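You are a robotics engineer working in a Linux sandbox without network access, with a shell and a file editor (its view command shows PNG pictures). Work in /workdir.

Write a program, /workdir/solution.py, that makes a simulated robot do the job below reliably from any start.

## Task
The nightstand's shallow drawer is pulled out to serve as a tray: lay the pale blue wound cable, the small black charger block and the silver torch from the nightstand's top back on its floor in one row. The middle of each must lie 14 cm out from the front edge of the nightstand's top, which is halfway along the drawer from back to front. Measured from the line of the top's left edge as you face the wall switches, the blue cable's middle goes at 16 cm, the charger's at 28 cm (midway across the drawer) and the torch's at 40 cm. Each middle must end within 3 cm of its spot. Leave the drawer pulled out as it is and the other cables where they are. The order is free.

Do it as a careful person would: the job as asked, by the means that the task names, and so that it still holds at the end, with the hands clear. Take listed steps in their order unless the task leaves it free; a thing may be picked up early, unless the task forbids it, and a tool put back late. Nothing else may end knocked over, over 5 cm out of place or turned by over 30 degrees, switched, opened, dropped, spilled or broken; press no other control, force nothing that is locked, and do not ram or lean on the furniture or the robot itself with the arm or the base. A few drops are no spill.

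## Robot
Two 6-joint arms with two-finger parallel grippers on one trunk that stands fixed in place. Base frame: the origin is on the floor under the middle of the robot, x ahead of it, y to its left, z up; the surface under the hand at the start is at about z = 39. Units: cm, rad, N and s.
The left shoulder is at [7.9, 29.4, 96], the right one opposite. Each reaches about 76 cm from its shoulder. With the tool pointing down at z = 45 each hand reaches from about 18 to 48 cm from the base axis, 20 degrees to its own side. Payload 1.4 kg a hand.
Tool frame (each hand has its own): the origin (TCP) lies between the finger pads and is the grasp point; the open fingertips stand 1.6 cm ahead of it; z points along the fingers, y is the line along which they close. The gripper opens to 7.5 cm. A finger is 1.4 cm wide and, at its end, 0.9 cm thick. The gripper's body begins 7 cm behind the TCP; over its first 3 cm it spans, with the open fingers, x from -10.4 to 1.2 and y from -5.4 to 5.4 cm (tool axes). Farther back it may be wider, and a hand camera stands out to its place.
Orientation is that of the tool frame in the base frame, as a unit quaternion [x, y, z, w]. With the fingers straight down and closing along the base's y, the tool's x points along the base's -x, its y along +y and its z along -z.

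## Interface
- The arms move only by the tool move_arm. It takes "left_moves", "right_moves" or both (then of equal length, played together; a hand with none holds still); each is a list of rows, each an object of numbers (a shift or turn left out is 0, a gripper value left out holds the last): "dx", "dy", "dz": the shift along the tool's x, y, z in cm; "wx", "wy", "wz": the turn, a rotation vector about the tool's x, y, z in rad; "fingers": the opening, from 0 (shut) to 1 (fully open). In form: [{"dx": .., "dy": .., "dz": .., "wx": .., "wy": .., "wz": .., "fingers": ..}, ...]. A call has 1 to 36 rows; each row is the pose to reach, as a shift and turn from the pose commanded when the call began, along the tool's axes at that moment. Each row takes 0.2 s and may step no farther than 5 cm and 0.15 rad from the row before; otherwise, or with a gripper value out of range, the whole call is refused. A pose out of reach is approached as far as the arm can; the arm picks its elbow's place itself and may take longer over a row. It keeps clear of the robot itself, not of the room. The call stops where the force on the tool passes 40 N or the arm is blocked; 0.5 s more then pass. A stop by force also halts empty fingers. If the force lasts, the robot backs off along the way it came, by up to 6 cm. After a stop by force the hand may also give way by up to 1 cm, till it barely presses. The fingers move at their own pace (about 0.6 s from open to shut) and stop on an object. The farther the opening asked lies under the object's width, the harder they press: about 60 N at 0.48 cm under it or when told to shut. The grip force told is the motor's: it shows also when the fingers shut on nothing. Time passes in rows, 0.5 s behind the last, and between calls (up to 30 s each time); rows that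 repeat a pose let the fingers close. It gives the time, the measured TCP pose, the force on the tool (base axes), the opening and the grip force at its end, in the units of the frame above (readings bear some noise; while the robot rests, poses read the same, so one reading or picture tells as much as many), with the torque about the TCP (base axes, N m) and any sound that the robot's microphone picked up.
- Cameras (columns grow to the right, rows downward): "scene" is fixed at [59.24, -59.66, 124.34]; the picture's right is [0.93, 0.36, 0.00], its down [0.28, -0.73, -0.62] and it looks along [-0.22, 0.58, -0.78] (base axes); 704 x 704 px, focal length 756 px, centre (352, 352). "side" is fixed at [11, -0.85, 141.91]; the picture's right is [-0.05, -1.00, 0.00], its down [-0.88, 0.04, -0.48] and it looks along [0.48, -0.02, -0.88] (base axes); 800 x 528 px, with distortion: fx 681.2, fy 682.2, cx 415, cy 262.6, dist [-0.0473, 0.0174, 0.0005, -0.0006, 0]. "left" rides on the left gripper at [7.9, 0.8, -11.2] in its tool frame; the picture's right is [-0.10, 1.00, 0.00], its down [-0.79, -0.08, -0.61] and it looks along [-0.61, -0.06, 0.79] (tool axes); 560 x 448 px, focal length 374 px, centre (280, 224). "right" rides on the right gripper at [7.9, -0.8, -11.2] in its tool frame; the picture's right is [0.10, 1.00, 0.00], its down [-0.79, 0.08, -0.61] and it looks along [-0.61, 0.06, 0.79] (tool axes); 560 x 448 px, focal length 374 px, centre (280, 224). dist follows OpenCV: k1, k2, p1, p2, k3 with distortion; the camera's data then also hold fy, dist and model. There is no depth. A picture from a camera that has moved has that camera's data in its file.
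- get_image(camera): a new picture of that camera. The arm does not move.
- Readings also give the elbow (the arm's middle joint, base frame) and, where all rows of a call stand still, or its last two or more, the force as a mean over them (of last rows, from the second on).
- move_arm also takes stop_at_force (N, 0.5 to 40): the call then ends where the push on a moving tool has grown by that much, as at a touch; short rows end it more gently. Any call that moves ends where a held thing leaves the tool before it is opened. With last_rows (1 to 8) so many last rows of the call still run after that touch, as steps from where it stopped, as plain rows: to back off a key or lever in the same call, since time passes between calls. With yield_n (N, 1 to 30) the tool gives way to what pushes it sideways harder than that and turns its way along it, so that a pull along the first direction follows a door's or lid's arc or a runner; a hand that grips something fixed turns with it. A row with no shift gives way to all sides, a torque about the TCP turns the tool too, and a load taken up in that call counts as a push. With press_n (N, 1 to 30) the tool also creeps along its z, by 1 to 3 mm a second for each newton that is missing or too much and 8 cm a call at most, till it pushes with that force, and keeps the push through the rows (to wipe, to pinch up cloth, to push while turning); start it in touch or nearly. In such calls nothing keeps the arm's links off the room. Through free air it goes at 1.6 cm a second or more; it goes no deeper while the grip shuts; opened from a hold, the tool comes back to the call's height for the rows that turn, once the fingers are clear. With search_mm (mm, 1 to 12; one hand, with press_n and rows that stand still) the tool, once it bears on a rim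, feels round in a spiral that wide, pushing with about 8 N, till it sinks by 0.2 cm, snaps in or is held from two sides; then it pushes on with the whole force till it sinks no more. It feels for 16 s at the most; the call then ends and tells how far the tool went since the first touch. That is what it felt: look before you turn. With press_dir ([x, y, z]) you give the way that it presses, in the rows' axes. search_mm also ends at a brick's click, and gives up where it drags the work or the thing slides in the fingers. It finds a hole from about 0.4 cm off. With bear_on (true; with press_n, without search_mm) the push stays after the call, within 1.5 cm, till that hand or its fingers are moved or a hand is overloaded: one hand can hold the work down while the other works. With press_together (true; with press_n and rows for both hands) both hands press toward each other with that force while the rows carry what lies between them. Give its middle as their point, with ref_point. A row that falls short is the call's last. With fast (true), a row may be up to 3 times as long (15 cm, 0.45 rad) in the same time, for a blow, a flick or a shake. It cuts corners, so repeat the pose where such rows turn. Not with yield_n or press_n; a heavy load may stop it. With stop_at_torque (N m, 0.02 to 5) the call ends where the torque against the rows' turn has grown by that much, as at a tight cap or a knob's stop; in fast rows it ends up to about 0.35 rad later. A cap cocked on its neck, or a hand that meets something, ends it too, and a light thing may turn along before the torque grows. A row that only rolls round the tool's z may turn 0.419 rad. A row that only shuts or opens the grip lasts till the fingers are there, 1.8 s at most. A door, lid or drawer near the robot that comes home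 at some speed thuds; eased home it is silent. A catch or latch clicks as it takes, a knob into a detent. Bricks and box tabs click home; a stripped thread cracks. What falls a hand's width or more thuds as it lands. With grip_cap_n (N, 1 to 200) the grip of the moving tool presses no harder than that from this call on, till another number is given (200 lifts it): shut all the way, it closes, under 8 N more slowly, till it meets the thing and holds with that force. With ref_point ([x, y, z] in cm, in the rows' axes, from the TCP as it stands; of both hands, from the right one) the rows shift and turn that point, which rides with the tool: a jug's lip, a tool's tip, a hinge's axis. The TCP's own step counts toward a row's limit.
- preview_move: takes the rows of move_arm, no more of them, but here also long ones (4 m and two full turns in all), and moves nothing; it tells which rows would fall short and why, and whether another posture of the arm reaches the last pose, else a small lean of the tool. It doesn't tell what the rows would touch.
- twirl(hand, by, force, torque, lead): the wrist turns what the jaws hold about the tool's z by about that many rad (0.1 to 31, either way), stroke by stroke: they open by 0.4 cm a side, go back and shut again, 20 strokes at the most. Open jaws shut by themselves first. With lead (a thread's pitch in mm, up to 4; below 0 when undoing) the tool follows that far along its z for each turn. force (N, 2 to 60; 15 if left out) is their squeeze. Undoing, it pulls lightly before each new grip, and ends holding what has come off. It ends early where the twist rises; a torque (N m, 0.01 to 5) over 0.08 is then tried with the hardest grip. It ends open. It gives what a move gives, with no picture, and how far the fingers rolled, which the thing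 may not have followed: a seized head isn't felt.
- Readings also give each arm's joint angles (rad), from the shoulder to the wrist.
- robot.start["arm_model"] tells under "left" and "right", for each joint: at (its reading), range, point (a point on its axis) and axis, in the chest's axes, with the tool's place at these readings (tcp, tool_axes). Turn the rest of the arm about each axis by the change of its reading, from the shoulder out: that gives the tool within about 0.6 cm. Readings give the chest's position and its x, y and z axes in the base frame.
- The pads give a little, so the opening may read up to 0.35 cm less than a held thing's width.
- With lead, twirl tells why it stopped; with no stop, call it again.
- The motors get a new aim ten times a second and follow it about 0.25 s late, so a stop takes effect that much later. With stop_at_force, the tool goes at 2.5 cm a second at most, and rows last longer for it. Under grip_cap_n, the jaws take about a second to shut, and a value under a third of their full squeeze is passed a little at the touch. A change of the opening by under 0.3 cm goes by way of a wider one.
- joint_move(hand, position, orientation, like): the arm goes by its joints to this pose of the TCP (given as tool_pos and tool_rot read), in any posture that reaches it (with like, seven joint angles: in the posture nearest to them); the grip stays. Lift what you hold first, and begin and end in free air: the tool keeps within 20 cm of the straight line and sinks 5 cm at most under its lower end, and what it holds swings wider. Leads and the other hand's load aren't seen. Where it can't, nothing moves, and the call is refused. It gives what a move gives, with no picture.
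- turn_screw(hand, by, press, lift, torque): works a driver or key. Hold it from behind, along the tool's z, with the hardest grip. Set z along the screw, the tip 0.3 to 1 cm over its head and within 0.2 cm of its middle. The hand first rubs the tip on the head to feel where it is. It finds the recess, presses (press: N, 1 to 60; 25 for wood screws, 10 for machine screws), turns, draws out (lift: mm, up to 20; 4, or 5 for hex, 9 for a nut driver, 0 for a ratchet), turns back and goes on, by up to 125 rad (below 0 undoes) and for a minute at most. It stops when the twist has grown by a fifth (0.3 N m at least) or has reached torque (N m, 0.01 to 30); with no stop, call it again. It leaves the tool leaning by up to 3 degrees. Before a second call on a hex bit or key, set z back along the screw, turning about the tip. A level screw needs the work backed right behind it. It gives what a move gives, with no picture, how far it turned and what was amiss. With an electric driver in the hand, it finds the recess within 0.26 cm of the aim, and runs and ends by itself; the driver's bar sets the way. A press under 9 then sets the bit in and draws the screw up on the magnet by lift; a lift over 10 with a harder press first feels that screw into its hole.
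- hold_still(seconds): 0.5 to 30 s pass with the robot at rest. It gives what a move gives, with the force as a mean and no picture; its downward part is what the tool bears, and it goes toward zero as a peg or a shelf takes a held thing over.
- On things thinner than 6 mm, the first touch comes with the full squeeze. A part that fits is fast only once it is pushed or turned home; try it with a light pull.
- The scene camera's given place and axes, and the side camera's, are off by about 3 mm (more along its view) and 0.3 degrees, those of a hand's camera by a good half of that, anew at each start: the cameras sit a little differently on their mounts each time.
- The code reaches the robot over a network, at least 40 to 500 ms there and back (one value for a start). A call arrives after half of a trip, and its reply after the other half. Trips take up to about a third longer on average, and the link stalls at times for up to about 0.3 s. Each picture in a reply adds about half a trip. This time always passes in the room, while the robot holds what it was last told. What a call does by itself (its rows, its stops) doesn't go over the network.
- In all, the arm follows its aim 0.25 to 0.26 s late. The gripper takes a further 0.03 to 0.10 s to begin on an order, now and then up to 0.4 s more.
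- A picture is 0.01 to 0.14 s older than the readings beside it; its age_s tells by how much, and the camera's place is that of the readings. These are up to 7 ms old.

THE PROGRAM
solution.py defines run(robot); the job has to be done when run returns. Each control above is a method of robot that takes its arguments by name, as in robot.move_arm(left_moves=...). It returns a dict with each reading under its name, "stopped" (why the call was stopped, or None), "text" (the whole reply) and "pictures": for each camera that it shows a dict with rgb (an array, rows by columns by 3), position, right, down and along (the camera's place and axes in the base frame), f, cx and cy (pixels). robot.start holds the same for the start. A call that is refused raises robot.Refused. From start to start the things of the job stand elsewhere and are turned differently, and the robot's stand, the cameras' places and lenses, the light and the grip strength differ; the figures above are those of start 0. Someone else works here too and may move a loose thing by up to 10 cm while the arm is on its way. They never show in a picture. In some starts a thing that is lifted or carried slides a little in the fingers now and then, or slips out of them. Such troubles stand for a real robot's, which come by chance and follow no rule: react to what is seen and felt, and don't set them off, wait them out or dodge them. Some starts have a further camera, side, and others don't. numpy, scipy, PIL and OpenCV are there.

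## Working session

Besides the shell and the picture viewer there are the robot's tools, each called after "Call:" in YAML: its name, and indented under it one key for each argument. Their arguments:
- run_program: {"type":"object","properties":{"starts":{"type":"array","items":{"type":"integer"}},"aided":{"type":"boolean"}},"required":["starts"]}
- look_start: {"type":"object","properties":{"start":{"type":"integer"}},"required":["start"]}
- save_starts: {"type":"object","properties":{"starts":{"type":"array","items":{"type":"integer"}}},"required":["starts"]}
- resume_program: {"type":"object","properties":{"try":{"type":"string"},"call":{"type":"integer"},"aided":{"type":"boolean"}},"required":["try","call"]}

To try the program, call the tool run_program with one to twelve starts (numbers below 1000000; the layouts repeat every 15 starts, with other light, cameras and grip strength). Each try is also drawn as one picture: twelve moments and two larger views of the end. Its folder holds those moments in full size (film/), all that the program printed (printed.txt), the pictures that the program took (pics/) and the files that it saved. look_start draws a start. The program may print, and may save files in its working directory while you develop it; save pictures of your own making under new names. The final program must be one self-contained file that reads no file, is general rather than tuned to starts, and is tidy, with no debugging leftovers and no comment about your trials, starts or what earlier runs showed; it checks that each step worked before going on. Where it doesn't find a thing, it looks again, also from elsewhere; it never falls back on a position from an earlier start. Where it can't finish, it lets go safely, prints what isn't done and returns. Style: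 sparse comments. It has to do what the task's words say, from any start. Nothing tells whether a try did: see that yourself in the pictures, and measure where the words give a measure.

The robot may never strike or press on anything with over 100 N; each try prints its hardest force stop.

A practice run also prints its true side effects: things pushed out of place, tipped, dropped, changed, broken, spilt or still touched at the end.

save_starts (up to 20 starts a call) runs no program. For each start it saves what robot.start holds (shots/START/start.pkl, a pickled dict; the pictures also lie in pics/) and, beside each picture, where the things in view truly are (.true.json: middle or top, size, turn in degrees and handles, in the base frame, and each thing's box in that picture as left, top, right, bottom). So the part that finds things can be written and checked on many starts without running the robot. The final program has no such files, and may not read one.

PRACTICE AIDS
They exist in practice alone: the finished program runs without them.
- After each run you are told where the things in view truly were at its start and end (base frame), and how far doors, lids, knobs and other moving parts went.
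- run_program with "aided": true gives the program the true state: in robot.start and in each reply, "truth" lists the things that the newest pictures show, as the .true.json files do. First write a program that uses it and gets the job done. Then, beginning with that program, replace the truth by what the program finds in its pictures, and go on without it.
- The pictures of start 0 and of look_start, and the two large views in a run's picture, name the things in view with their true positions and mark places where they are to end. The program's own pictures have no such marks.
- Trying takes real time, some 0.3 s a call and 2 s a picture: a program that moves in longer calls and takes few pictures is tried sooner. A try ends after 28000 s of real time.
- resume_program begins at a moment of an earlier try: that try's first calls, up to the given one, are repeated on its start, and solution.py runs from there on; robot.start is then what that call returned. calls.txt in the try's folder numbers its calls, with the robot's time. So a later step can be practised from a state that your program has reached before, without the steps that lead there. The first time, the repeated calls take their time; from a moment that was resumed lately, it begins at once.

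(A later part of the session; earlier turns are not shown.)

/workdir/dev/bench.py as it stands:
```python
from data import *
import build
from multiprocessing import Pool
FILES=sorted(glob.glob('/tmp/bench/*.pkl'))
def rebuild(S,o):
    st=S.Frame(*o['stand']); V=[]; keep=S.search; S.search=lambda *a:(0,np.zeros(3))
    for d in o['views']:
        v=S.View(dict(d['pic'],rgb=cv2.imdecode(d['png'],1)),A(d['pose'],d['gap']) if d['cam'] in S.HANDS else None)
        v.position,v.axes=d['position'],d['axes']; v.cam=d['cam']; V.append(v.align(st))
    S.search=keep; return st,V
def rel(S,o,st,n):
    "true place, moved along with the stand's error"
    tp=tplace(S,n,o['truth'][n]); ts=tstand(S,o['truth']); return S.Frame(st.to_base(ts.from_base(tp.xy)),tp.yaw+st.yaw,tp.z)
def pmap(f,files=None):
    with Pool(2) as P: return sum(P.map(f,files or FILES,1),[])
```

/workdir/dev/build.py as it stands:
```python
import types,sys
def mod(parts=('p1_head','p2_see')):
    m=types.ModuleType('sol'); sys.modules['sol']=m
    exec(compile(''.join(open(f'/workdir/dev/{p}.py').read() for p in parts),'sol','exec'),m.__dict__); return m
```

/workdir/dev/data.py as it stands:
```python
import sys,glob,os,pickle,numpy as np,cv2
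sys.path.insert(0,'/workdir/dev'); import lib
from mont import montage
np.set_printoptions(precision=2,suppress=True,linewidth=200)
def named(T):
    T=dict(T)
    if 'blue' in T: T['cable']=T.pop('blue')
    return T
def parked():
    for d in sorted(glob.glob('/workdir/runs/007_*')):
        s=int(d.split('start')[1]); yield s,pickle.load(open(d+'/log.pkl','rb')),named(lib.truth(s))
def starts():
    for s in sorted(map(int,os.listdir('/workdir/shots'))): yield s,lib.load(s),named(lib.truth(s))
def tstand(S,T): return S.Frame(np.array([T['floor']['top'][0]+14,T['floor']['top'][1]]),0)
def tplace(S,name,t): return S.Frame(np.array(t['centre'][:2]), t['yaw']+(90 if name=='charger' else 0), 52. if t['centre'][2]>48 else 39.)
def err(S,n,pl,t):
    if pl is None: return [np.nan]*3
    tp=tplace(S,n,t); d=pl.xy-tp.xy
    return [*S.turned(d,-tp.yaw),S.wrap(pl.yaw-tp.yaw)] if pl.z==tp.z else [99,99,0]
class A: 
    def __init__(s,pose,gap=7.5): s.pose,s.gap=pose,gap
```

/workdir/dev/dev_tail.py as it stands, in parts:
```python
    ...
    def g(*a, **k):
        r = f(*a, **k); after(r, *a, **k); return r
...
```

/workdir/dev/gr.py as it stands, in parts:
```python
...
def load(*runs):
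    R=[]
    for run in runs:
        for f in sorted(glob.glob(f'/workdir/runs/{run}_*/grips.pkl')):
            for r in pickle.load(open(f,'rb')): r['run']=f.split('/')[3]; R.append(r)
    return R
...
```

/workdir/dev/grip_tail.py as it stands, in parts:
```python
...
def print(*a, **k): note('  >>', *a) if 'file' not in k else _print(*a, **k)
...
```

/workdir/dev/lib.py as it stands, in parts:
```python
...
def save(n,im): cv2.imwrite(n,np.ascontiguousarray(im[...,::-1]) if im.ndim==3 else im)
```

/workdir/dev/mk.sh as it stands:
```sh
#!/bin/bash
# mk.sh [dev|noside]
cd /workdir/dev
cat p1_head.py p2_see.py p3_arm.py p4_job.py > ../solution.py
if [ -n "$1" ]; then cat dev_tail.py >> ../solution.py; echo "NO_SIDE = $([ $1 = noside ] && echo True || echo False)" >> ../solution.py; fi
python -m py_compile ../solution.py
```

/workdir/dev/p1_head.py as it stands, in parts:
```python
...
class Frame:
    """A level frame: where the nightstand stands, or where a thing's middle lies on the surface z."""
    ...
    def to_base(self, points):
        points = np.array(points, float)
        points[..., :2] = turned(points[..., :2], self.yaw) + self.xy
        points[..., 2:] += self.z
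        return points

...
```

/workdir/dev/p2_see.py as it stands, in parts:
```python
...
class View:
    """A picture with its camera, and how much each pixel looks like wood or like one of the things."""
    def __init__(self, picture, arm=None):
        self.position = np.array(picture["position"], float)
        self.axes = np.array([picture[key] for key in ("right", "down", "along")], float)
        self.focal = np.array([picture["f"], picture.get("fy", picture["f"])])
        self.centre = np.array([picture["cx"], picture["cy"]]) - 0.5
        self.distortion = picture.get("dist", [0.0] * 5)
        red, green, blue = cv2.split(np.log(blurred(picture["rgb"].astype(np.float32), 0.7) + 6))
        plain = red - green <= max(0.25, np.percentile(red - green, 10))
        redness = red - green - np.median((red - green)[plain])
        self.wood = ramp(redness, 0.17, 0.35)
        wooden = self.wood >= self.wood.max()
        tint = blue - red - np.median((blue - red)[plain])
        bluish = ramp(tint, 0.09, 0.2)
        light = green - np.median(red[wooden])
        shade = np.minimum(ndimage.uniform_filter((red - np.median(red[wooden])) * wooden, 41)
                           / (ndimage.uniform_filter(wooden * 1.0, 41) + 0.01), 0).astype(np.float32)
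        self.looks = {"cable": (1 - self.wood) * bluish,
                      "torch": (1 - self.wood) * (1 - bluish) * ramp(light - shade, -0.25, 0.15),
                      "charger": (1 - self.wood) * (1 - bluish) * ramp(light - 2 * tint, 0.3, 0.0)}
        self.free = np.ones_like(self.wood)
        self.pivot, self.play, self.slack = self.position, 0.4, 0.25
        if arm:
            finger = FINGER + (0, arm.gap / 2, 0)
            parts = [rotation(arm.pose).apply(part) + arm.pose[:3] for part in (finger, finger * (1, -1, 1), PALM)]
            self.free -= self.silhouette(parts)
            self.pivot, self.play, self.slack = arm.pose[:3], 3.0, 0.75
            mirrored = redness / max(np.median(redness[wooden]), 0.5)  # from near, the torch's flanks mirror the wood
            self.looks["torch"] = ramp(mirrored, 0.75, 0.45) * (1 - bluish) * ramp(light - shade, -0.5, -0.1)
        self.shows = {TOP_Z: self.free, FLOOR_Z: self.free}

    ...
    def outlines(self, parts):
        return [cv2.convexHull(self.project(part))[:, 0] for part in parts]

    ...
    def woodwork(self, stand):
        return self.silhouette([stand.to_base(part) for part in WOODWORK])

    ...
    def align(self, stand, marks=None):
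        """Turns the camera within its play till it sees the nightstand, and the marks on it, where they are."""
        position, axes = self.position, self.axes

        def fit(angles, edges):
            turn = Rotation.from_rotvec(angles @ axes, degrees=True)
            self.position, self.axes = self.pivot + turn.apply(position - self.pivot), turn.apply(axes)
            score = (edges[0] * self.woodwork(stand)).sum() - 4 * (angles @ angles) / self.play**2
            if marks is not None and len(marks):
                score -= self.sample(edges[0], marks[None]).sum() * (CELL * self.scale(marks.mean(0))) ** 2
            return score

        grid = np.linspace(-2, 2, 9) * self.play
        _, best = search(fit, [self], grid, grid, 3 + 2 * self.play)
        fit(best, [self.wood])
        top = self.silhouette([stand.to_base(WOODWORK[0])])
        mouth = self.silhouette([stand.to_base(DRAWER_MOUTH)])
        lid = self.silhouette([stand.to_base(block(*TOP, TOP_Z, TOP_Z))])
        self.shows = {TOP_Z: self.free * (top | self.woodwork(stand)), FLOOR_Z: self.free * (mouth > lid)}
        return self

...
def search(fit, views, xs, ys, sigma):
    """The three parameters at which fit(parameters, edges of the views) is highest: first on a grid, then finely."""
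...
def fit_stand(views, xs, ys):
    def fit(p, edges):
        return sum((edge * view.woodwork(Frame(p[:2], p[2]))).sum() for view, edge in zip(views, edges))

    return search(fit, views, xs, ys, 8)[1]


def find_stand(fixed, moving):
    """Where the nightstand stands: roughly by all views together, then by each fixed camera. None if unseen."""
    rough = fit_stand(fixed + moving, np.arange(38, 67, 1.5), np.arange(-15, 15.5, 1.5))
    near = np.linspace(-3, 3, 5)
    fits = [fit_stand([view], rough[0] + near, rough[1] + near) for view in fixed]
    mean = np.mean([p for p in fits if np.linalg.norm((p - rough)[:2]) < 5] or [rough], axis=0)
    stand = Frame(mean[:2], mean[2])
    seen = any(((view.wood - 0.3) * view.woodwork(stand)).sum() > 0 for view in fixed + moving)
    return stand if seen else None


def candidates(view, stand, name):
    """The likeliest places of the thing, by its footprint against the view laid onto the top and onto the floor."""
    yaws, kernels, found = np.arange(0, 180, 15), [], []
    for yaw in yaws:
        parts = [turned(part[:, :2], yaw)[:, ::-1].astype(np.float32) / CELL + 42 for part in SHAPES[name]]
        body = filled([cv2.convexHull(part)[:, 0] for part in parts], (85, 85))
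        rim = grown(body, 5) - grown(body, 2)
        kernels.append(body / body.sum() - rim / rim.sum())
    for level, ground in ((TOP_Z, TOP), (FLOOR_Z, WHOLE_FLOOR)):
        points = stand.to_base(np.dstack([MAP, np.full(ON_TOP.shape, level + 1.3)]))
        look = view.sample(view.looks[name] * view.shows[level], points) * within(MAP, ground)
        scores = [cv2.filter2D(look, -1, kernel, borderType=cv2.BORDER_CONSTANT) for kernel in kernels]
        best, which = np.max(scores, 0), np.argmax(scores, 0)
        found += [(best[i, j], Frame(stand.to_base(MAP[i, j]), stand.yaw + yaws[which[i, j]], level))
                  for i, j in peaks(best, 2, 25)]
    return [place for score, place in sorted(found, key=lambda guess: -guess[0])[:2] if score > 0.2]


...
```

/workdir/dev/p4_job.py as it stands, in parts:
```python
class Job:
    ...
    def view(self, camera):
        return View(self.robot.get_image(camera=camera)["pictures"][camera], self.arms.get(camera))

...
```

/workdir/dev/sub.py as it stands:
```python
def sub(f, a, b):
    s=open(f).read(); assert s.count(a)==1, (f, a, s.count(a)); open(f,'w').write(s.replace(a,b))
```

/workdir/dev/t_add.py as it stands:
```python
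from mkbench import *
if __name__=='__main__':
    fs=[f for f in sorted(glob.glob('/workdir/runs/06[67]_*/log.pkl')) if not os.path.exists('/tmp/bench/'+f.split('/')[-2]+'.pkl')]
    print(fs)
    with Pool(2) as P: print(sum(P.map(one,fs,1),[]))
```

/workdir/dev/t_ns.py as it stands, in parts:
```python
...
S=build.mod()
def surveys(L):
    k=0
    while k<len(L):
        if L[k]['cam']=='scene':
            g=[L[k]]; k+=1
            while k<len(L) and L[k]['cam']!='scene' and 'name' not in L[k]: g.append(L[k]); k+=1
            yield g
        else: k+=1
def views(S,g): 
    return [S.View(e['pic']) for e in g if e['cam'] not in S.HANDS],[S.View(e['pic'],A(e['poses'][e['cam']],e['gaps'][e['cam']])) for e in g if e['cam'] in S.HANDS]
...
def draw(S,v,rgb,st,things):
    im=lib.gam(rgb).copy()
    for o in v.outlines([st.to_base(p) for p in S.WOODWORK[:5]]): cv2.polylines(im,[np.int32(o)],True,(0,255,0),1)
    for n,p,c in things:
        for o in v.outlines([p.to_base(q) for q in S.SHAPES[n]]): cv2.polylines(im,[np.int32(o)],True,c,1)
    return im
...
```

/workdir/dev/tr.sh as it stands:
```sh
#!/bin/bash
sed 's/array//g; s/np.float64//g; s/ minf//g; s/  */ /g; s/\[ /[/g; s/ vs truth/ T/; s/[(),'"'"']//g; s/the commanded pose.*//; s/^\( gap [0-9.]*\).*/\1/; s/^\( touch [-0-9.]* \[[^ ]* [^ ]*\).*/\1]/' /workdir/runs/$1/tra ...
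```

```bash
cd /workdir/dev; ./tr.sh 068_start135010 | head -30; cat > t_st.py <<'E'
from t_ns import *
import sys
for run in sys.argv[1:]:
    L=pickle.load(open(f'/workdir/runs/{run}/log.pkl','rb')); g=next(surveys(L)); T=g[-1]['truth']
    fx,mv=views(S,g); ts=tstand(S,T)
    rough=S.fit_stand(fx+mv,np.arange(38,67,1.5),np.arange(-15,15.5,1.5)); near=np.linspace(-3,3,5)
    print(run,'true',ts,'rough',rough,'fixed',[S.fit_stand([v],rough[0]+near,rough[1]+near) for v in fx],'fixed from truth',[S.fit_stand([v],ts.xy[0]+near/3,ts.xy[1]+near/3) for v in fx],g[0]['pic']['position'])
    st=S.find_stand(fx,mv); print(st)
    ims=[]
    for v,e in zip(fx+mv,g):
        im=draw(S,v,e['pic']['rgb'],st,[])
        for o in v.outlines([ts.to_base(p) for p in S.WOODWORK]): cv2.polylines(im,[np.int32(o)],True,(255,0,255),1)
        ims.append(im)
    w=cv2.resize(np.uint8(np.dstack([fx[0].wood]*3)*255),(704,704))
    lib.save(f'/tmp/st_{run}.png',np.hstack([cv2.resize(ims[0],(704,704)),w]))
    lib.save(f'/tmp/st2_{run}.png',np.vstack([np.hstack(ims[1:4]),np.hstack(ims[4:7])]) if len(ims)>6 else np.hstack(ims[1:]))
E
python t_st.py 068_start135010 066_start135010
```

```text
#7 surveyT torch [70. -25.]1 e1.1/1 cable [57.6 20.6]-15 e1.1/-5 charg [56.8 7.9]3 e0.9/3 D [38.0 0.0 39.0]
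 plan torch r [66.3 -25.1 54.2 1.2 44.  7. ] 6.6 [30.9 -4.9 41.2 51.2] 17
 plan cable l [56.3 21.4 54.  -2.8 20.  0. ] 7.5 [31.8 13.3 41.  47.2] 3
 plan charger l [55.8 7.8 54.  3.4 28.  0. ] 6.8 [32.3 2.8 41.  -56.6] 3 #8 sight [0.1 -1.2] 1 0.8 T [0.4 -0.2] 2; #9 sight [-0.3 0.1] 1 0.7 T [0.1 -0.1] 2; touch -0.96 [0.1 0.]; gap 2.82; carry 2.82 z 54; carry 2.82 z 59; carry 2.82 z 61;
 >> The right arm was stopped: stopped in row 14 right hand: the force on the tool passed its limit at 46 N the readings are from after the stop;  carry 2.82 z 46;
 >> The way is blocked: the torch goes back. carry 2.82 z 49; carry 2.82 z 61; carry 2.82 z 62; carry 2.82 z 58; touch -0.1 [0.2 0.]; gap 6.66;
#16 surveyT torch [69.4 -25.2]4 e1.2/0 cable [57.8 20.4]-14 e0.9/-4 charg [56.7 7.9]6 e0.9/6 D [38.0 0.0 39.0]
 plan torch r [66.2 -25.4 53.9 4.1 44.  0. ] 6.6 [30.3 -4.8 40.9 124.1] 17
 plan cable l [56.4 21.1 54.  -1.7 20.  0. ] 7.5 [31.8 13.2 41.  48.3] 3
 plan charger l [55.7 7.8 54.  5.5 28.  0. ] 6.8 [32.2 2.8 41.  -54.5] 3 #17 sight [0.1 -1.3] 1 0.8 T [0.4 -0.1] 1; #18 sight [0.4 0.1] 0 0.6 T [0.8 0.1] 1; touch -0.24 [-0. 0.1]; gap 2.91; carry 2.91 z 55; carry 2.91 z 59; carry 2.91 z 61; carry 2.91 z 44; touch -0.4 [-0.1 0.1]; gap 6.6;
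#25 surveyT torch [29.9 -3. ]120 m7.5 e1.0/-0 cable [57.5 20.4]-19 e0.8/-9 charg [56.8 7.8]5 e0.8/5 D [38.0 0.0 39.0]
 plan torch r [31.  -5.  40.9 119.7 4.  0. ] 6.6 [30.2 -10.4 40.9 9.7] 3
 plan cable l [56.3 21.3 54.  -6.9 16.  0. ] 7.5 [31.8 13.4 41.  43.1] 3
 plan charger l [55.7 7.7 54.  5.4 28.  0. ] 6.8 [32.7 3.  41.  -84.6] 3 #26 sight [0.9 -0.5] 3 -0.5 T [1.9 -0.8] 3; #27 sight [0.1 0.4] -1 -0.4 T [2.  -0.4] 2; touch 4.46 [0.7 0.4];
 >> The hand met something above the torch.
#34 surveyT torch [29.8 -3.1]120 m7.4 e1.0/-0 cable [57.5 20.4]-17 e0.8/-7 charg [56.7 7.5]-8 e0.5/-8 D [38.0 0.0 39.0]
 plan torch r [30.7 -4.6 40.9 -60.2 0.  0. ] 6.6 [33.5 -10.  40.9 -0.2] 5
 plan cable l [56.1 21.2 54.  -5.  20.  0. ] 7.5 [31.8 13.3 41.  45. ] 3
 plan charger l [55.6 7.6 54.  -8.4 28.  0. ] 6.8 [32.8 3.  41.  -88.4] 3 #35 sight [-0.1 0. ] 1 0.1 T [-1.  0.2] 1; #36 sight [-0.1 -0.1] 0 0.2 T [-1.2 0.1] 1; touch -0.19 [-0.1 -0.]; gap 2.95; carry 2.95 z 43; carry 2.95 z 47; touch 0.16 [0.3 0.1]; gap 6.63;
#43 surveyT torch [31.9 -9.6]176 m0.7 e1.2/0 cable [57.5 20.7]-14 e1.1/-4 charg [56.8 7.8]4 e0.8/4 D [38.0 0.0 39.0]
 plan cable l [56.1 21.4 54.  -1.7 20.  0. ] 7.5 [31.8 13.2 41.  48.3] 3
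 plan charger l [55.8 7.8 54.  4.1 28.  0. ] 6.8 [32.2 2.8 41.  -55.9] 3 #44 sight [-0.9 -0.5] 4 -0.1 T [-0.9 0.5] 0; #45 sight [0.2 -0.2] 0 -0.4 T [-0.7 0.3] 0; touch -0.63 [0.1 -0.1]; gap 2.96; carry 2.7 z 56; carry 2.7 z 60; carry 2.7 z 61; carry 2.7 z 45; touch 0.53 [-0.4 -0.7]; gap 7.47;
#52 surveyT torch [32.3 -9.2]175 m0.8 e1.6/-1 cable [33.5 13.2]22 m0.8 e1.7/-2 charg [56.9 7.9]1 e0.9/1 D [38.0 0.0 39.0]
 plan charger l [55.8 7.9 54.  1.1 28.  0. ] 6.8 [32.1 2.7 41.  -48.9] 3 #53 sight [-1.2 -0.3] -2 0.1 T [-1.  0.6] -1; #54 sight [1.1 -0.1] 3 -0.8 T [0.1 0.5] 2; touch -0.71 [0.3 -0.2]; gap 3.49; carry 3.49 z 56; carry 3.49 z 60; carry 3.5 z 60; carry 3.5 z 45;
 >> The left arm was stopped: stopped in row 2 left hand: the force on the tool passed its limit at 40 N the readings are from after the stop;  touch None [-0.8 0.9 1.9 0.4 -10.2 0.1];
 >> The way is blocked: the charger goes back. carry 3.5 z 46; carry 3.5 z 60; carry 3.5 z 62; touch -0.65 [-0.1 0.]; gap 6.78;
#61 surveyT torch [32.2 -9.4]176 m0.6 e1.4/-0 cable [33.4 13. ]23 m0.9 e1.5/-1 charg [56.7 8. ]-2 e0.8/-1 D [38.0 0.0 39.0]
 plan charger l [55.6 8.1 54.  -2.5 28.  0. ] 6.8 [32.2 2.8 41.  -52.5] 3 #62 sight [-0.6 -0.4] 1 -0.5 T [-0.5 0.4] 0; #63 sight [0.4 -0. ] 1 -0.6 T [-0.1 0.4] 1; touch -0.7 [0. -0.]; gap 3.49; carry 3.49 z 56; carry 3.49 z 60; carry 3.49 z 60; carry 3.49 z 45; touch 3.51 [0.6 -0.5]; gap 6.81;
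#70 surveyT torch [32.1 -9.6]176 m0.5 e1.2/0 cable [33.2 13. ]25 m1.0 e1.4/1 charg [33.3 1.8]-56 m0.5 e1.4/-1 D [38.0 0.0 39.0]
068_start135010 true Frame(xy=array([52.,  0.]), yaw=0, z=0.0) rough [46.83  1.52 -1.8 ] fixed [array([52.17,  1.29, -0.  ])] fixed from truth [array([52.14,  1.24, -0.11])] [ 71.29  62.45 114.67]
Frame(xy=array([46.83,  1.52]), yaw=np.float64(-1.7960116500660495), z=0.0)
066_start135010 true Frame(xy=array([52.,  0.]), yaw=0, z=0.0) rough [52.15  1.22 -0.03] fixed [array([52.2 ,  1.31,  0.14])] fixed from truth [array([52.13,  1.25, -0.12])] [ 71.29  62.45 114.67]
Frame(xy=array([52.2 ,  1.31]), yaw=np.float64(0.14380099492525492), z=0.0)
```

View /tmp/st_068_start135010.png

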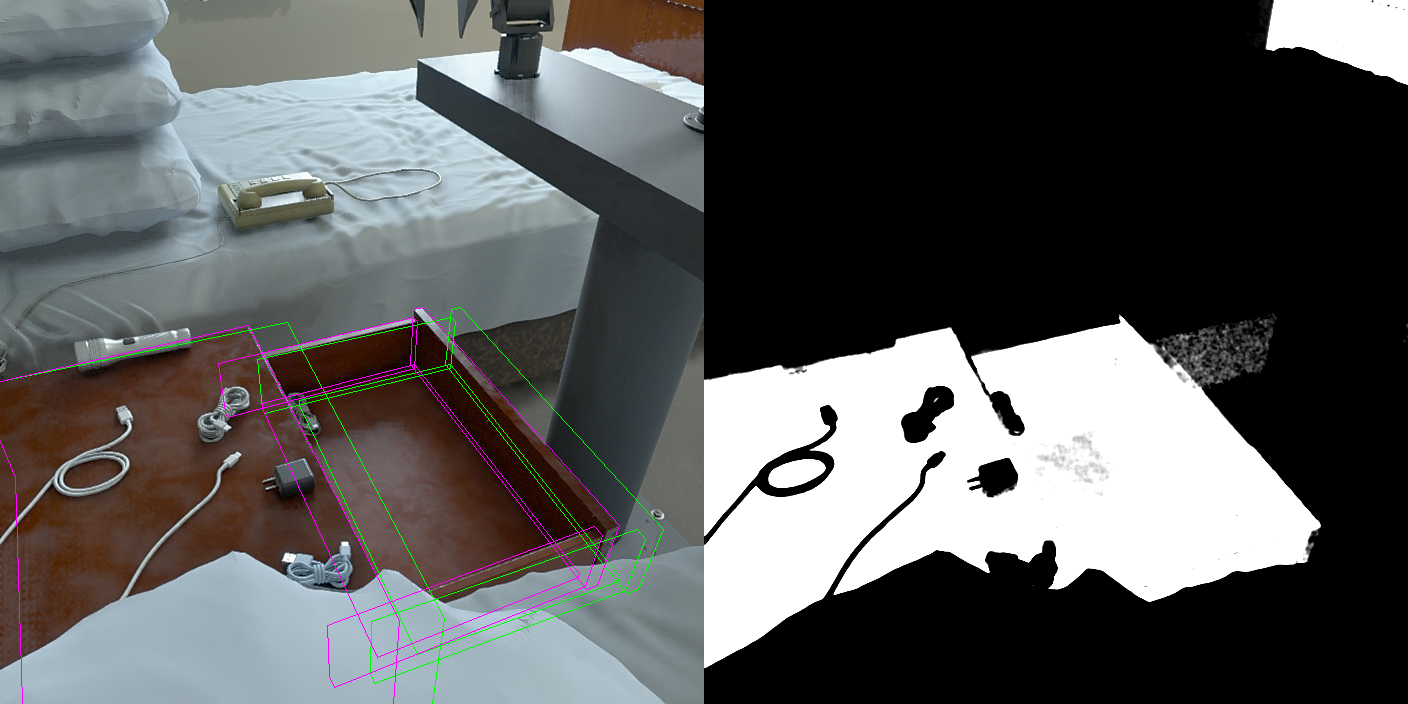

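View /tmp/st2_068_start135010.png

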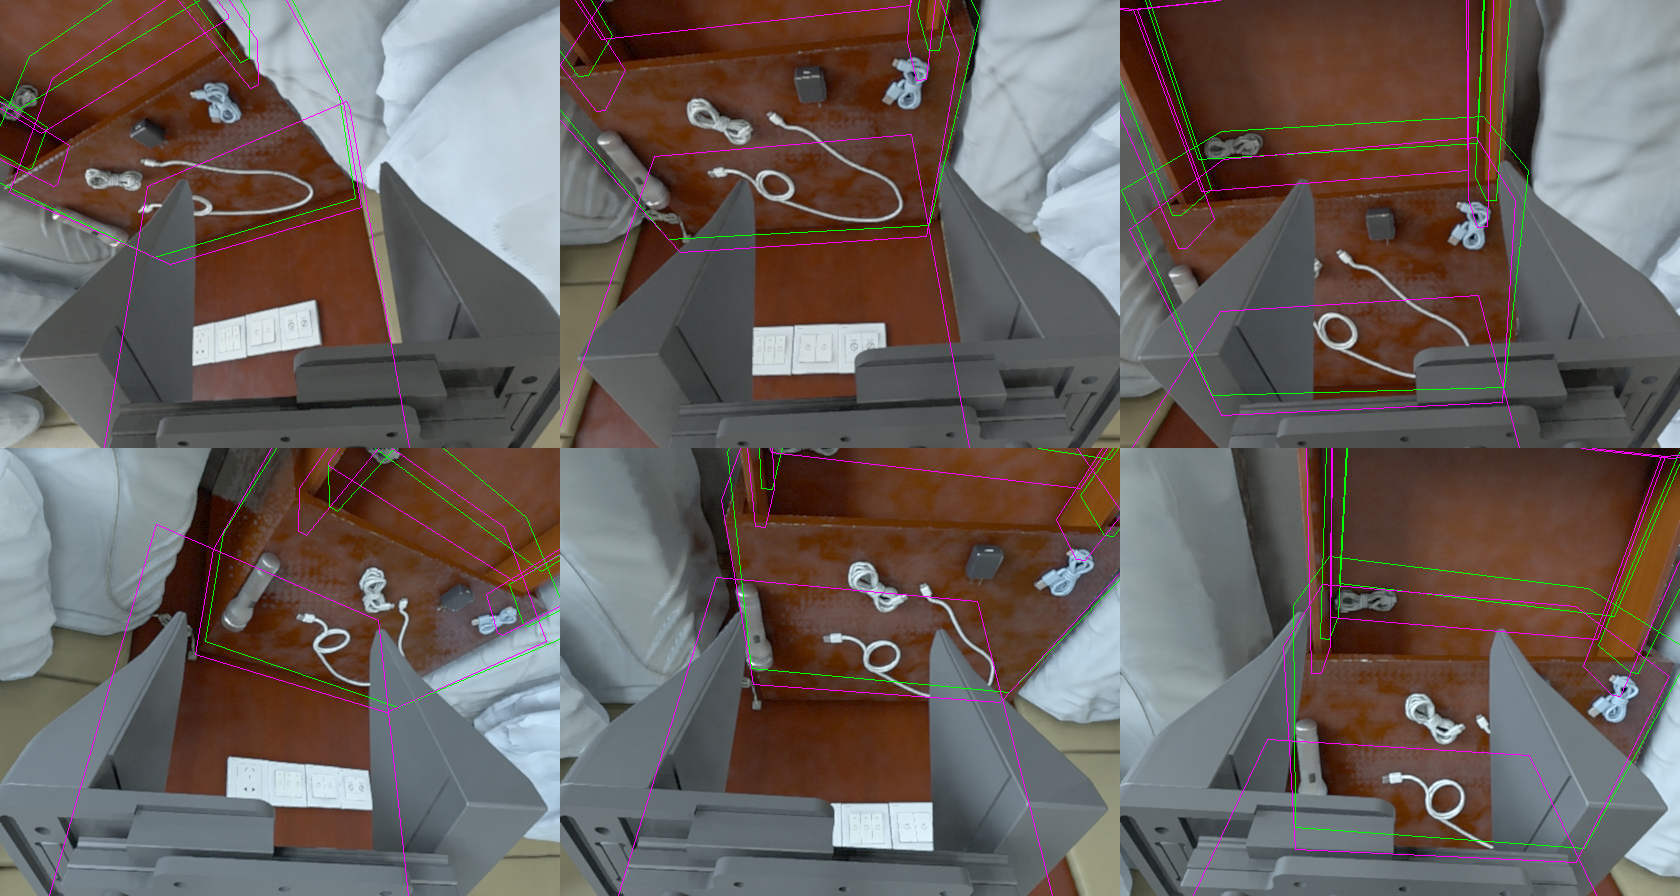

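```bash
cd /workdir/dev; sed -i "s/06\[67\]_/06[678]_/" t_add.py; timeout 400 python t_add.py | cut -c1-300; cat > t_st2.py <<'E'
from bench import *
S=build.mod()
def raw(o): return [S.View(dict(d['pic'],rgb=cv2.imdecode(d['png'],1)),A(d['pose'],d['gap']) if d['cam'] in S.HANDS else None) for d in o['views'] if d['cam']!='side']
def one(f):
    O=pickle.load(open(f,'rb'))
    if not O: return []
    o=max(O,key=lambda o:sum(d['cam']!='side' for d in o['views'])); V=raw(o); ts=tstand(S,o['truth']); t=np.r_[ts.xy,0]
    G=np.arange(38,67,1.5),np.arange(-15,15.5,1.5); near=np.linspace(-1,1,5)
    return [(o['run'],len(V),S.fit_stand(V[:1],*G)-t,S.fit_stand(V[:1],t[0]+near,t[1]+near)-t,S.fit_stand(V,*G)-t if len(V)>1 else None,V[0].position)]
if __name__=='__main__':
    R=pmap(one); pickle.dump(R,open('/tmp/st2.pkl','wb')); print(len(R))
    for k,n in ((2,'scene'),(3,'scene near truth'),(4,'all')):
        E=np.array([r[k] for r in R if r[k] is not None]); print(n,len(E),np.percentile(np.linalg.norm(E[:,:2],axis=1),[50,90,95,100]),np.percentile(np.abs(E[:,2]),[50,90,100]))
    for r in R:
        if np.linalg.norm(r[2][:2])>1.8 or r[4] is not None and np.linalg.norm(r[4][:2])>2: print(*r)
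E
timeout 570 python t_st2.py
```

```text
['/workdir/runs/068_start135006/log.pkl', '/workdir/runs/068_start135010/log.pkl', '/workdir/runs/068_start2016/log.pkl', '/workdir/runs/068_start61211/log.pkl', '/workdir/runs/068_start731005/log.pkl', '/workdir/runs/068_start90006/log.pkl']
[('068_start135006', 7), ('068_start135006', 7), ('068_start135006', 7), ('068_start135006', 7), ('068_start135010', 7), ('068_start135010', 7), ('068_start135010', 7), ('068_start135010', 7), ('068_start135010', 7), ('068_start135010', 7), ('068_start135010', 7), ('068_start2016', 7), ('068_start20
123
scene 123 [0.55 1.49 1.9  4.06] [0.28 0.78 2.92]
scene near truth 123 [0.54 1.32 1.57 2.13] [0.26 0.68 1.11]
all 50 [0.92 1.56 2.42 5.39] [0.38 1.03 2.42]
047_start61200 1 [-3.85 -1.28 -2.92] [-0.34 -0.8   0.04] None [ 15.74 -75.31 102.85]
047_start61203 1 [-0.03  1.91 -0.89] [ 0.02  1.83 -0.96] None [ 47.87  60.81 125.12]
048_start61203 5 [-0.    2.09 -1.  ] [-0.08  2.13 -0.97] [ 0.13  1.23 -0.19] [ 47.87  60.81 125.12]
049_start61210 1 [ 0.12  2.05 -0.44] [ 0.12  2.06 -0.38] None [ 72.2   63.14 113.33]
050_start61205 5 [-0.04 -0.46  0.35] [-0.03 -0.45  0.39] [-2.73 -1.37 -2.42] [ 43.22 -73.13 103.33]
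051_start61200 1 [-3.85 -1.28 -2.92] [-0.34 -0.8   0.04] None [ 15.74 -75.31 102.85]
052_start61200 1 [-3.79 -1.23 -2.85] [-0.34 -0.85  0.06] None [ 15.74 -75.31 102.85]
053_start50015 5 [ 0.02 -0.32  0.37] [-0.   -0.32  0.38] [-2.73 -1.13 -2.2 ] [ 37.26 -67.05 113.01]
067_start61210 7 [ 0.2   1.99 -0.18] [ 0.12  2.06 -0.38] [-0.07  1.59 -0.89] [ 72.2   63.14 113.33]
068_start135010 7 [0.18 1.47 0.26] [ 0.14  1.24 -0.11] [-5.17  1.52 -1.8 ] [ 71.29  62.45 114.67]
```

```bash
cd /workdir/dev; cat > t_st3.py <<'E'
from bench import *
S=build.mod()
def one(f):
    O=pickle.load(open(f,'rb')); R=[]
    for o in O:
        if o['k']==0:
            ts=tstand(S,o['truth']); R.append((o['run'],'side' in [d['cam'] for d in o['views']],len(o['views']),np.r_[o['stand'][0]-ts.xy,o['stand'][1]]))
    return R
if __name__=='__main__':
    R=pmap(one)
    for s in (True,False):
        E=np.array([r[3] for r in R if r[1]==s]); print(s,len(E),np.percentile(np.linalg.norm(E[:,:2],axis=1),[50,90,95,100]),np.percentile(np.abs(E[:,2]),[50,90,100]))
    for r in R:
        if np.linalg.norm(r[3][:2])>1.0: print(*r)
E
python t_st3.py; python t_st.py 052_start61200 2>&1 | head -3
```

```text
True 91 [0.33 0.62 0.76 0.82] [0.11 0.36 0.47]
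False 32 [0.74 1.31 1.79 5.39] [0.37 0.74 1.8 ]
066_start135002 False 5 [ 0.19 -1.58 -1.12]
066_start135006 False 5 [-0.87  0.56 -0.43]
066_start135010 False 5 [0.2  1.31 0.14]
067_start135006 False 7 [-0.86  0.58 -0.39]
067_start2012 False 7 [0.51 0.92 0.2 ]
067_start61210 False 7 [0.28 2.01 0.  ]
067_start61211 False 7 [0.05 1.24 0.47]
068_start135006 False 7 [-0.88  0.58 -0.37]
068_start135010 False 7 [-5.17  1.52 -1.8 ]
068_start61211 False 7 [0.05 1.06 0.74]
052_start61200 true Frame(xy=array([47., -5.]), yaw=0, z=0.0) rough [46.8  -5.05 -0.33] fixed [array([46.64, -5.96,  0.17]), array([46.91, -4.96, -0.36])] fixed from truth [array([46.66, -5.85,  0.06]), array([46.88, -4.98, -0.46])] [ 15.74 -75.31 102.85]
Frame(xy=array([46.78, -5.46]), yaw=np.float64(-0.09804465321148202), z=0.0)
```

```bash
cd /workdir/dev; python - <<'E'
from sub import sub
f='p2_see.py'
sub(f,'''        self.position = np.array(picture["position"], float)
        self.axes = np.array([picture[key] for key in ("right", "down", "along")], float)
''','''        self.position = np.array(picture["position"], float)
        self.axes = np.array([picture[key] for key in ("right", "down", "along")], float)
        self.given, self.agreement = (self.position, self.axes), 0.0
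''')
sub(f,'''        position, axes = self.position, self.axes

        def fit''','''        position, axes = self.given

        def fit''')
sub(f,'''        _, best = search(fit, [self], grid, grid, 3 + 2 * self.play)''','''        self.agreement, best = search(fit, [self], grid, grid, 3 + 2 * self.play)''')
sub('bench.py',"v.position,v.axes=d['position'],d['axes'];","v.position,v.axes=v.given=d['position'],d['axes'];")
E
cat > t_st4.py <<'E'
from bench import *
import time
S=build.mod()
def raw(o): return [S.View(dict(d['pic'],rgb=cv2.imdecode(d['png'],1)),A(d['pose'],d['gap']) if d['cam'] in S.HANDS else None) for d in o['views'] if d['cam']!='side']
def one(f):
    O=[o for o in pickle.load(open(f,'rb')) if len(o['views'])>3]
    if not O: return []
    o=O[0]; V=raw(o); ts=tstand(S,o['truth']); t=np.r_[ts.xy,0]
    G=np.arange(38,67,1.5),np.arange(-15,15.5,1.5); near=np.linspace(-3,3,5)
    a=S.fit_stand(V[:1],*G); c=S.fit_stand(V,*G); b=S.fit_stand(V[:1],c[0]+near,c[1]+near)
    C=[a,b,c,t,t+(-3.8,-1.2,-2.9),t+(3,0,0),t+(0,-2.5,0)]; t0=time.process_time()
    ag=np.array([[v.align(S.Frame(p[:2],p[2])).agreement for v in V] for p in C])
    return [(o['run'],np.array(C)-t,ag,(time.process_time()-t0)/len(C))]
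if __name__=='__main__':
    R=pmap(one); pickle.dump(R,open('/tmp/st4.pkl','wb'))
    for run,E,ag,t in R:
        s=ag.sum(1); i=np.argmax(s[:3]); print(run,ag.shape[1],np.linalg.norm(E[:3,:2],axis=1),np.round(s-s[i]).astype(int),'abc'[i],round(t,1))
E
(timeout 3000 python t_st4.py > /tmp/st4.out 2>&1 &); for i in $(seq 57); do [ -s /tmp/st4.out ] && break; sleep 10; done; cat /tmp/st4.out
```

```text
015_start21 5 [0.71 0.7  0.4 ] [   0   -1  -21  -40 -238 -200  -75] a 1.2
019_start30 5 [0.11 0.13 0.12] [  -3   -9    0   -2 -152 -143 -184] c 1.3
019_start32 5 [0.72 0.7  1.19] [  -2    0  -51    3 -199 -124 -136] b 1.4
019_start36 5 [0.46 0.49 0.55] [  -2   -2    0  -23 -282 -124 -177] c 1.3
022_start3001 5 [0.8  0.86 1.77] [ -17  -16    0   -4 -171 -112  -47] c 1.5
041_start50020 5 [0.9  0.97 0.93] [   0  -11   -4  -15 -202 -144  -98] a 1.3
045_start82507 5 [0.55 0.54 0.58] [  -2   -3    0  -26 -146 -184 -124] c 1.3
046_start61210 5 [1.63 1.75 1.49] [ -34  -45    0    5 -146 -107 -102] c 1.2
047_start50023 5 [0.42 0.39 0.56] [ -17    0  -24   -3 -271 -232 -170] b 1.1
047_start61201 5 [0.54 0.53 1.35] [  -5   -6    0   57 -173  -79 -113] c 1.2
047_start61204 5 [0.44 0.47 0.54] [ -15    0    0   -1 -275 -154 -229] b 1.3
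048_start61201 5 [0.52 0.48 1.45] [  -5    0    0   52 -173  -76  -95] b 1.2
048_start61203 5 [2.09 2.13 1.24] [ -81  -95    0   25 -215 -103 -118] c 1.3
048_start61204 5 [0.49 0.45 1.32] [   0  -13 -131  -13 -274 -143 -226] a 1.2
048_start61210 5 [1.52 1.71 1.45] [ -27  -49    0    0 -151 -114 -100] c 1.0
050_start61201 5 [0.51 0.47 1.46] [   0    0  -16   47 -184  -95 -111] b 1.1
050_start61202 5 [1.08 1.07 1.18] [  -2    0   -9   49 -158 -105  -98] b 0.8
050_start61204 5 [0.49 0.45 1.13] [   0   -4  -33   -4 -263 -164 -217] a 0.8
050_start61205 5 [0.46 0.46 3.05] [  -3    0  -66   61  -69 -164 -163] b 1.0
050_start61206 5 [0.5  0.5  0.43] [  -7   -7    0    8 -176 -156 -202] c 0.7
050_start61207 5 [0.22 0.23 0.23] [   0   -3    0  -17 -256 -126 -189] c 0.9
050_start61209 5 [0.13 0.16 1.09] [  -1    0  -63   -8 -260 -208 -180] b 1.1
050_start61211 5 [1.49 1.44 1.53] [  -2    0   -4   29 -215  -68 -220] b 0.9
053_start50015 5 [0.33 0.35 2.96] [   0   -2  -49   21  -72 -150 -146] a 1.4
053_start50017 5 [0.4  0.4  0.82] [   0   -5  -15   -2 -140 -238 -205] a 1.2
053_start50020 5 [1.01 0.95 0.81] [  -3    0   -9  -16 -205 -136 -124] b 0.7
053_start50022 5 [0.63 0.62 0.63] [  -4   -6    0   16 -201 -246  -60] c 0.9
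053_start50024 5 [0.38 0.36 0.34] [ -11  -10    0   18 -319 -296 -254] c 0.9
066_start135000 5 [0.72 0.78 0.66] [  -8  -12    0  -16 -220 -127 -133] c 0.9
066_start135001 5 [0.24 0.25 0.24] [  -2    0   -5    7 -225 -134 -128] b 1.4
066_start135002 5 [1.6  1.59 1.33] [ -25  -22    0    8 -180 -121 -112] c 1.0
066_start135006 5 [1.03 1.04 0.92] [  -9    0   -7   28 -204 -192  -74] b 1.0
066_start135010 5 [1.47 1.32 1.22] [ -10   -5    0  -22 -159 -157 -120] c 1.1
066_start135014 5 [0.57 0.55 0.56] [  -7   -2    0   41 -325 -211 -252] c 1.3
067_start1008 7 [0.29 0.28 0.32] [  -3   -8    0   -2 -263 -150 -136] c 1.7
067_start135006 7 [1.03 1.03 0.89] [ -10   -1    0   36 -202 -179  -77] c 1.5
067_start2012 7 [1.05 1.05 0.73] [ -24  -28    0    9 -194 -147 -147] c 1.7
067_start2016 7 [0.39 0.39 0.35] [ -44  -40    0  -18 -232 -198  -80] c 1.4
067_start50020 7 [1.01 0.93 0.95] [  -1    0   -1  -15 -180 -130  -81] b 1.2
067_start61210 7 [2.   2.03 1.59] [ -19  -16    0   33 -125 -123  -61] c 1.2
067_start61211 7 [1.4  1.24 1.56] [  -2   -5    0   27 -198  -55 -148] c 1.1
067_start731005 7 [0.18 0.13 0.08] [   0  -17    0   -7 -268 -251 -102] c 1.3
067_start90003 7 [0.92 0.9  0.94] [   0    0  -42   -8 -106 -173 -128] b 1.4
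067_start90006 7 [0.47 0.42 0.36] [ -43  -57    0  -29 -269 -182  -73] c 1.2
068_start135006 7 [1.03 1.05 1.02] [  -1   -6    0   27 -198 -184  -70] c 1.0
068_start135010 7 [1.48 1.3  5.39] [  -1    0 -178   -6 -139 -126  -70] b 1.3
068_start2016 7 [0.39 0.38 0.31] [ -37  -35    0  -17 -212 -197  -73] c 1.2
068_start61211 7 [1.4  1.06 1.48] [  -6    0   -7   10 -214  -92 -156] b 1.2
068_start731005 7 [0.18 0.13 0.09] [  -2    0   -2   -8 -263 -243 -101] b 1.3
068_start90006 7 [0.43 0.43 0.21] [ -34  -32    0   -9 -266 -179  -76] c 1.1
```

```bash
cd /workdir/dev; python - <<'E'
s=open('p2_see.py').read()
old=s[s.index('def find_stand'):s.index('def candidates(')]
new='''def find_stand(fixed, moving):
    """Where the nightstand stands: roughly by all views together, then by each fixed camera. None if unseen."""
    views, xs, ys = fixed + moving, np.arange(38, 67, 1.5), np.arange(-15, 15.5, 1.5)
    rough, near = fit_stand(views, xs, ys), np.linspace(-3, 3, 5)
    fits = [fit_stand([view], rough[0] + near, rough[1] + near) for view in fixed]
    guesses = [np.mean([p for p in fits if np.linalg.norm((p - rough)[:2]) < 5] or [rough], axis=0)]
    if moving:  # the hands' views may mislead till they are aligned, and so may a single fixed one
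        guesses += [rough, fit_stand(fixed, xs, ys)]
    stand = max((Frame(p[:2], p[2]) for p in guesses), key=lambda at: sum(view.align(at).agreement for view in views))
    seen = any(((view.wood - 0.3) * view.woodwork(stand)).sum() > 0 for view in views)
    return stand if seen else None


'''
open('p2_see.py','w').write(s.replace(old,new))
E
cat > t_st5.py <<'E'
from bench import *
S=build.mod()
def raw(o): return [(d['cam'],S.View(dict(d['pic'],rgb=cv2.imdecode(d['png'],1)),A(d['pose'],d['gap']) if d['cam'] in S.HANDS else None)) for d in o['views']]
def one(f):
    O=pickle.load(open(f,'rb')); R=[]; done=set()
    for o in O:
        kind=('side' in [d['cam'] for d in o['views']],len(o['views'])>2)
        if kind in done or kind==(False,False): continue
        done.add(kind); V=raw(o); st=S.find_stand([v for c,v in V if c not in S.HANDS],[v for c,v in V if c in S.HANDS]); ts=tstand(S,o['truth'])
        R.append((o['run'],kind,np.r_[st.xy-ts.xy,st.yaw]))
    return R
if __name__=='__main__':
    R=pmap(one)
    for s in sorted({r[1] for r in R}):
        E=np.array([r[2] for r in R if r[1]==s]); print(s,len(E),np.percentile(np.linalg.norm(E[:,:2],axis=1),[50,90,95,100]),np.percentile(np.abs(E[:,2]),[50,90,100]))
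    for r in R:
        if np.linalg.norm(r[2][:2])>1.2: print(*r)
E
(timeout 3000 python t_st5.py > /tmp/st5.out 2>&1 &); for i in $(seq 57); do [ -s /tmp/st5.out ] && break; sleep 10; done; cat /tmp/st5.out
```

```text
(False, True) 50 [0.6  1.45 1.53 1.77] [0.35 0.74 1.41]
(True, False) 91 [0.33 0.62 0.76 0.82] [0.11 0.36 0.47]
(True, True) 20 [0.23 0.52 0.58 0.66] [0.19 0.58 0.72]
022_start3001 (False, True) [ 0.69 -1.63  0.27]
046_start61210 (False, True) [ 0.    1.49 -0.71]
047_start61201 (False, True) [-0.16 -1.34 -0.31]
048_start61203 (False, True) [ 0.13  1.23 -0.19]
048_start61210 (False, True) [ 0.04  1.45 -0.53]
050_start61211 (False, True) [0.04 1.44 0.05]
066_start135002 (False, True) [ 0.07 -1.32 -0.74]
066_start135010 (False, True) [ 0.15  1.22 -0.03]
067_start61210 (False, True) [-0.07  1.59 -0.89]
067_start61211 (False, True) [ 0.04  1.56 -0.09]
068_start135010 (False, True) [0.18 1.47 0.26]
```

```bash
cd /workdir/dev; ./mk.sh; awk 'length>120' ../solution.py; cp ../solution.py cand_v6.py; ./mk.sh noside
```

```text
(no output)
```

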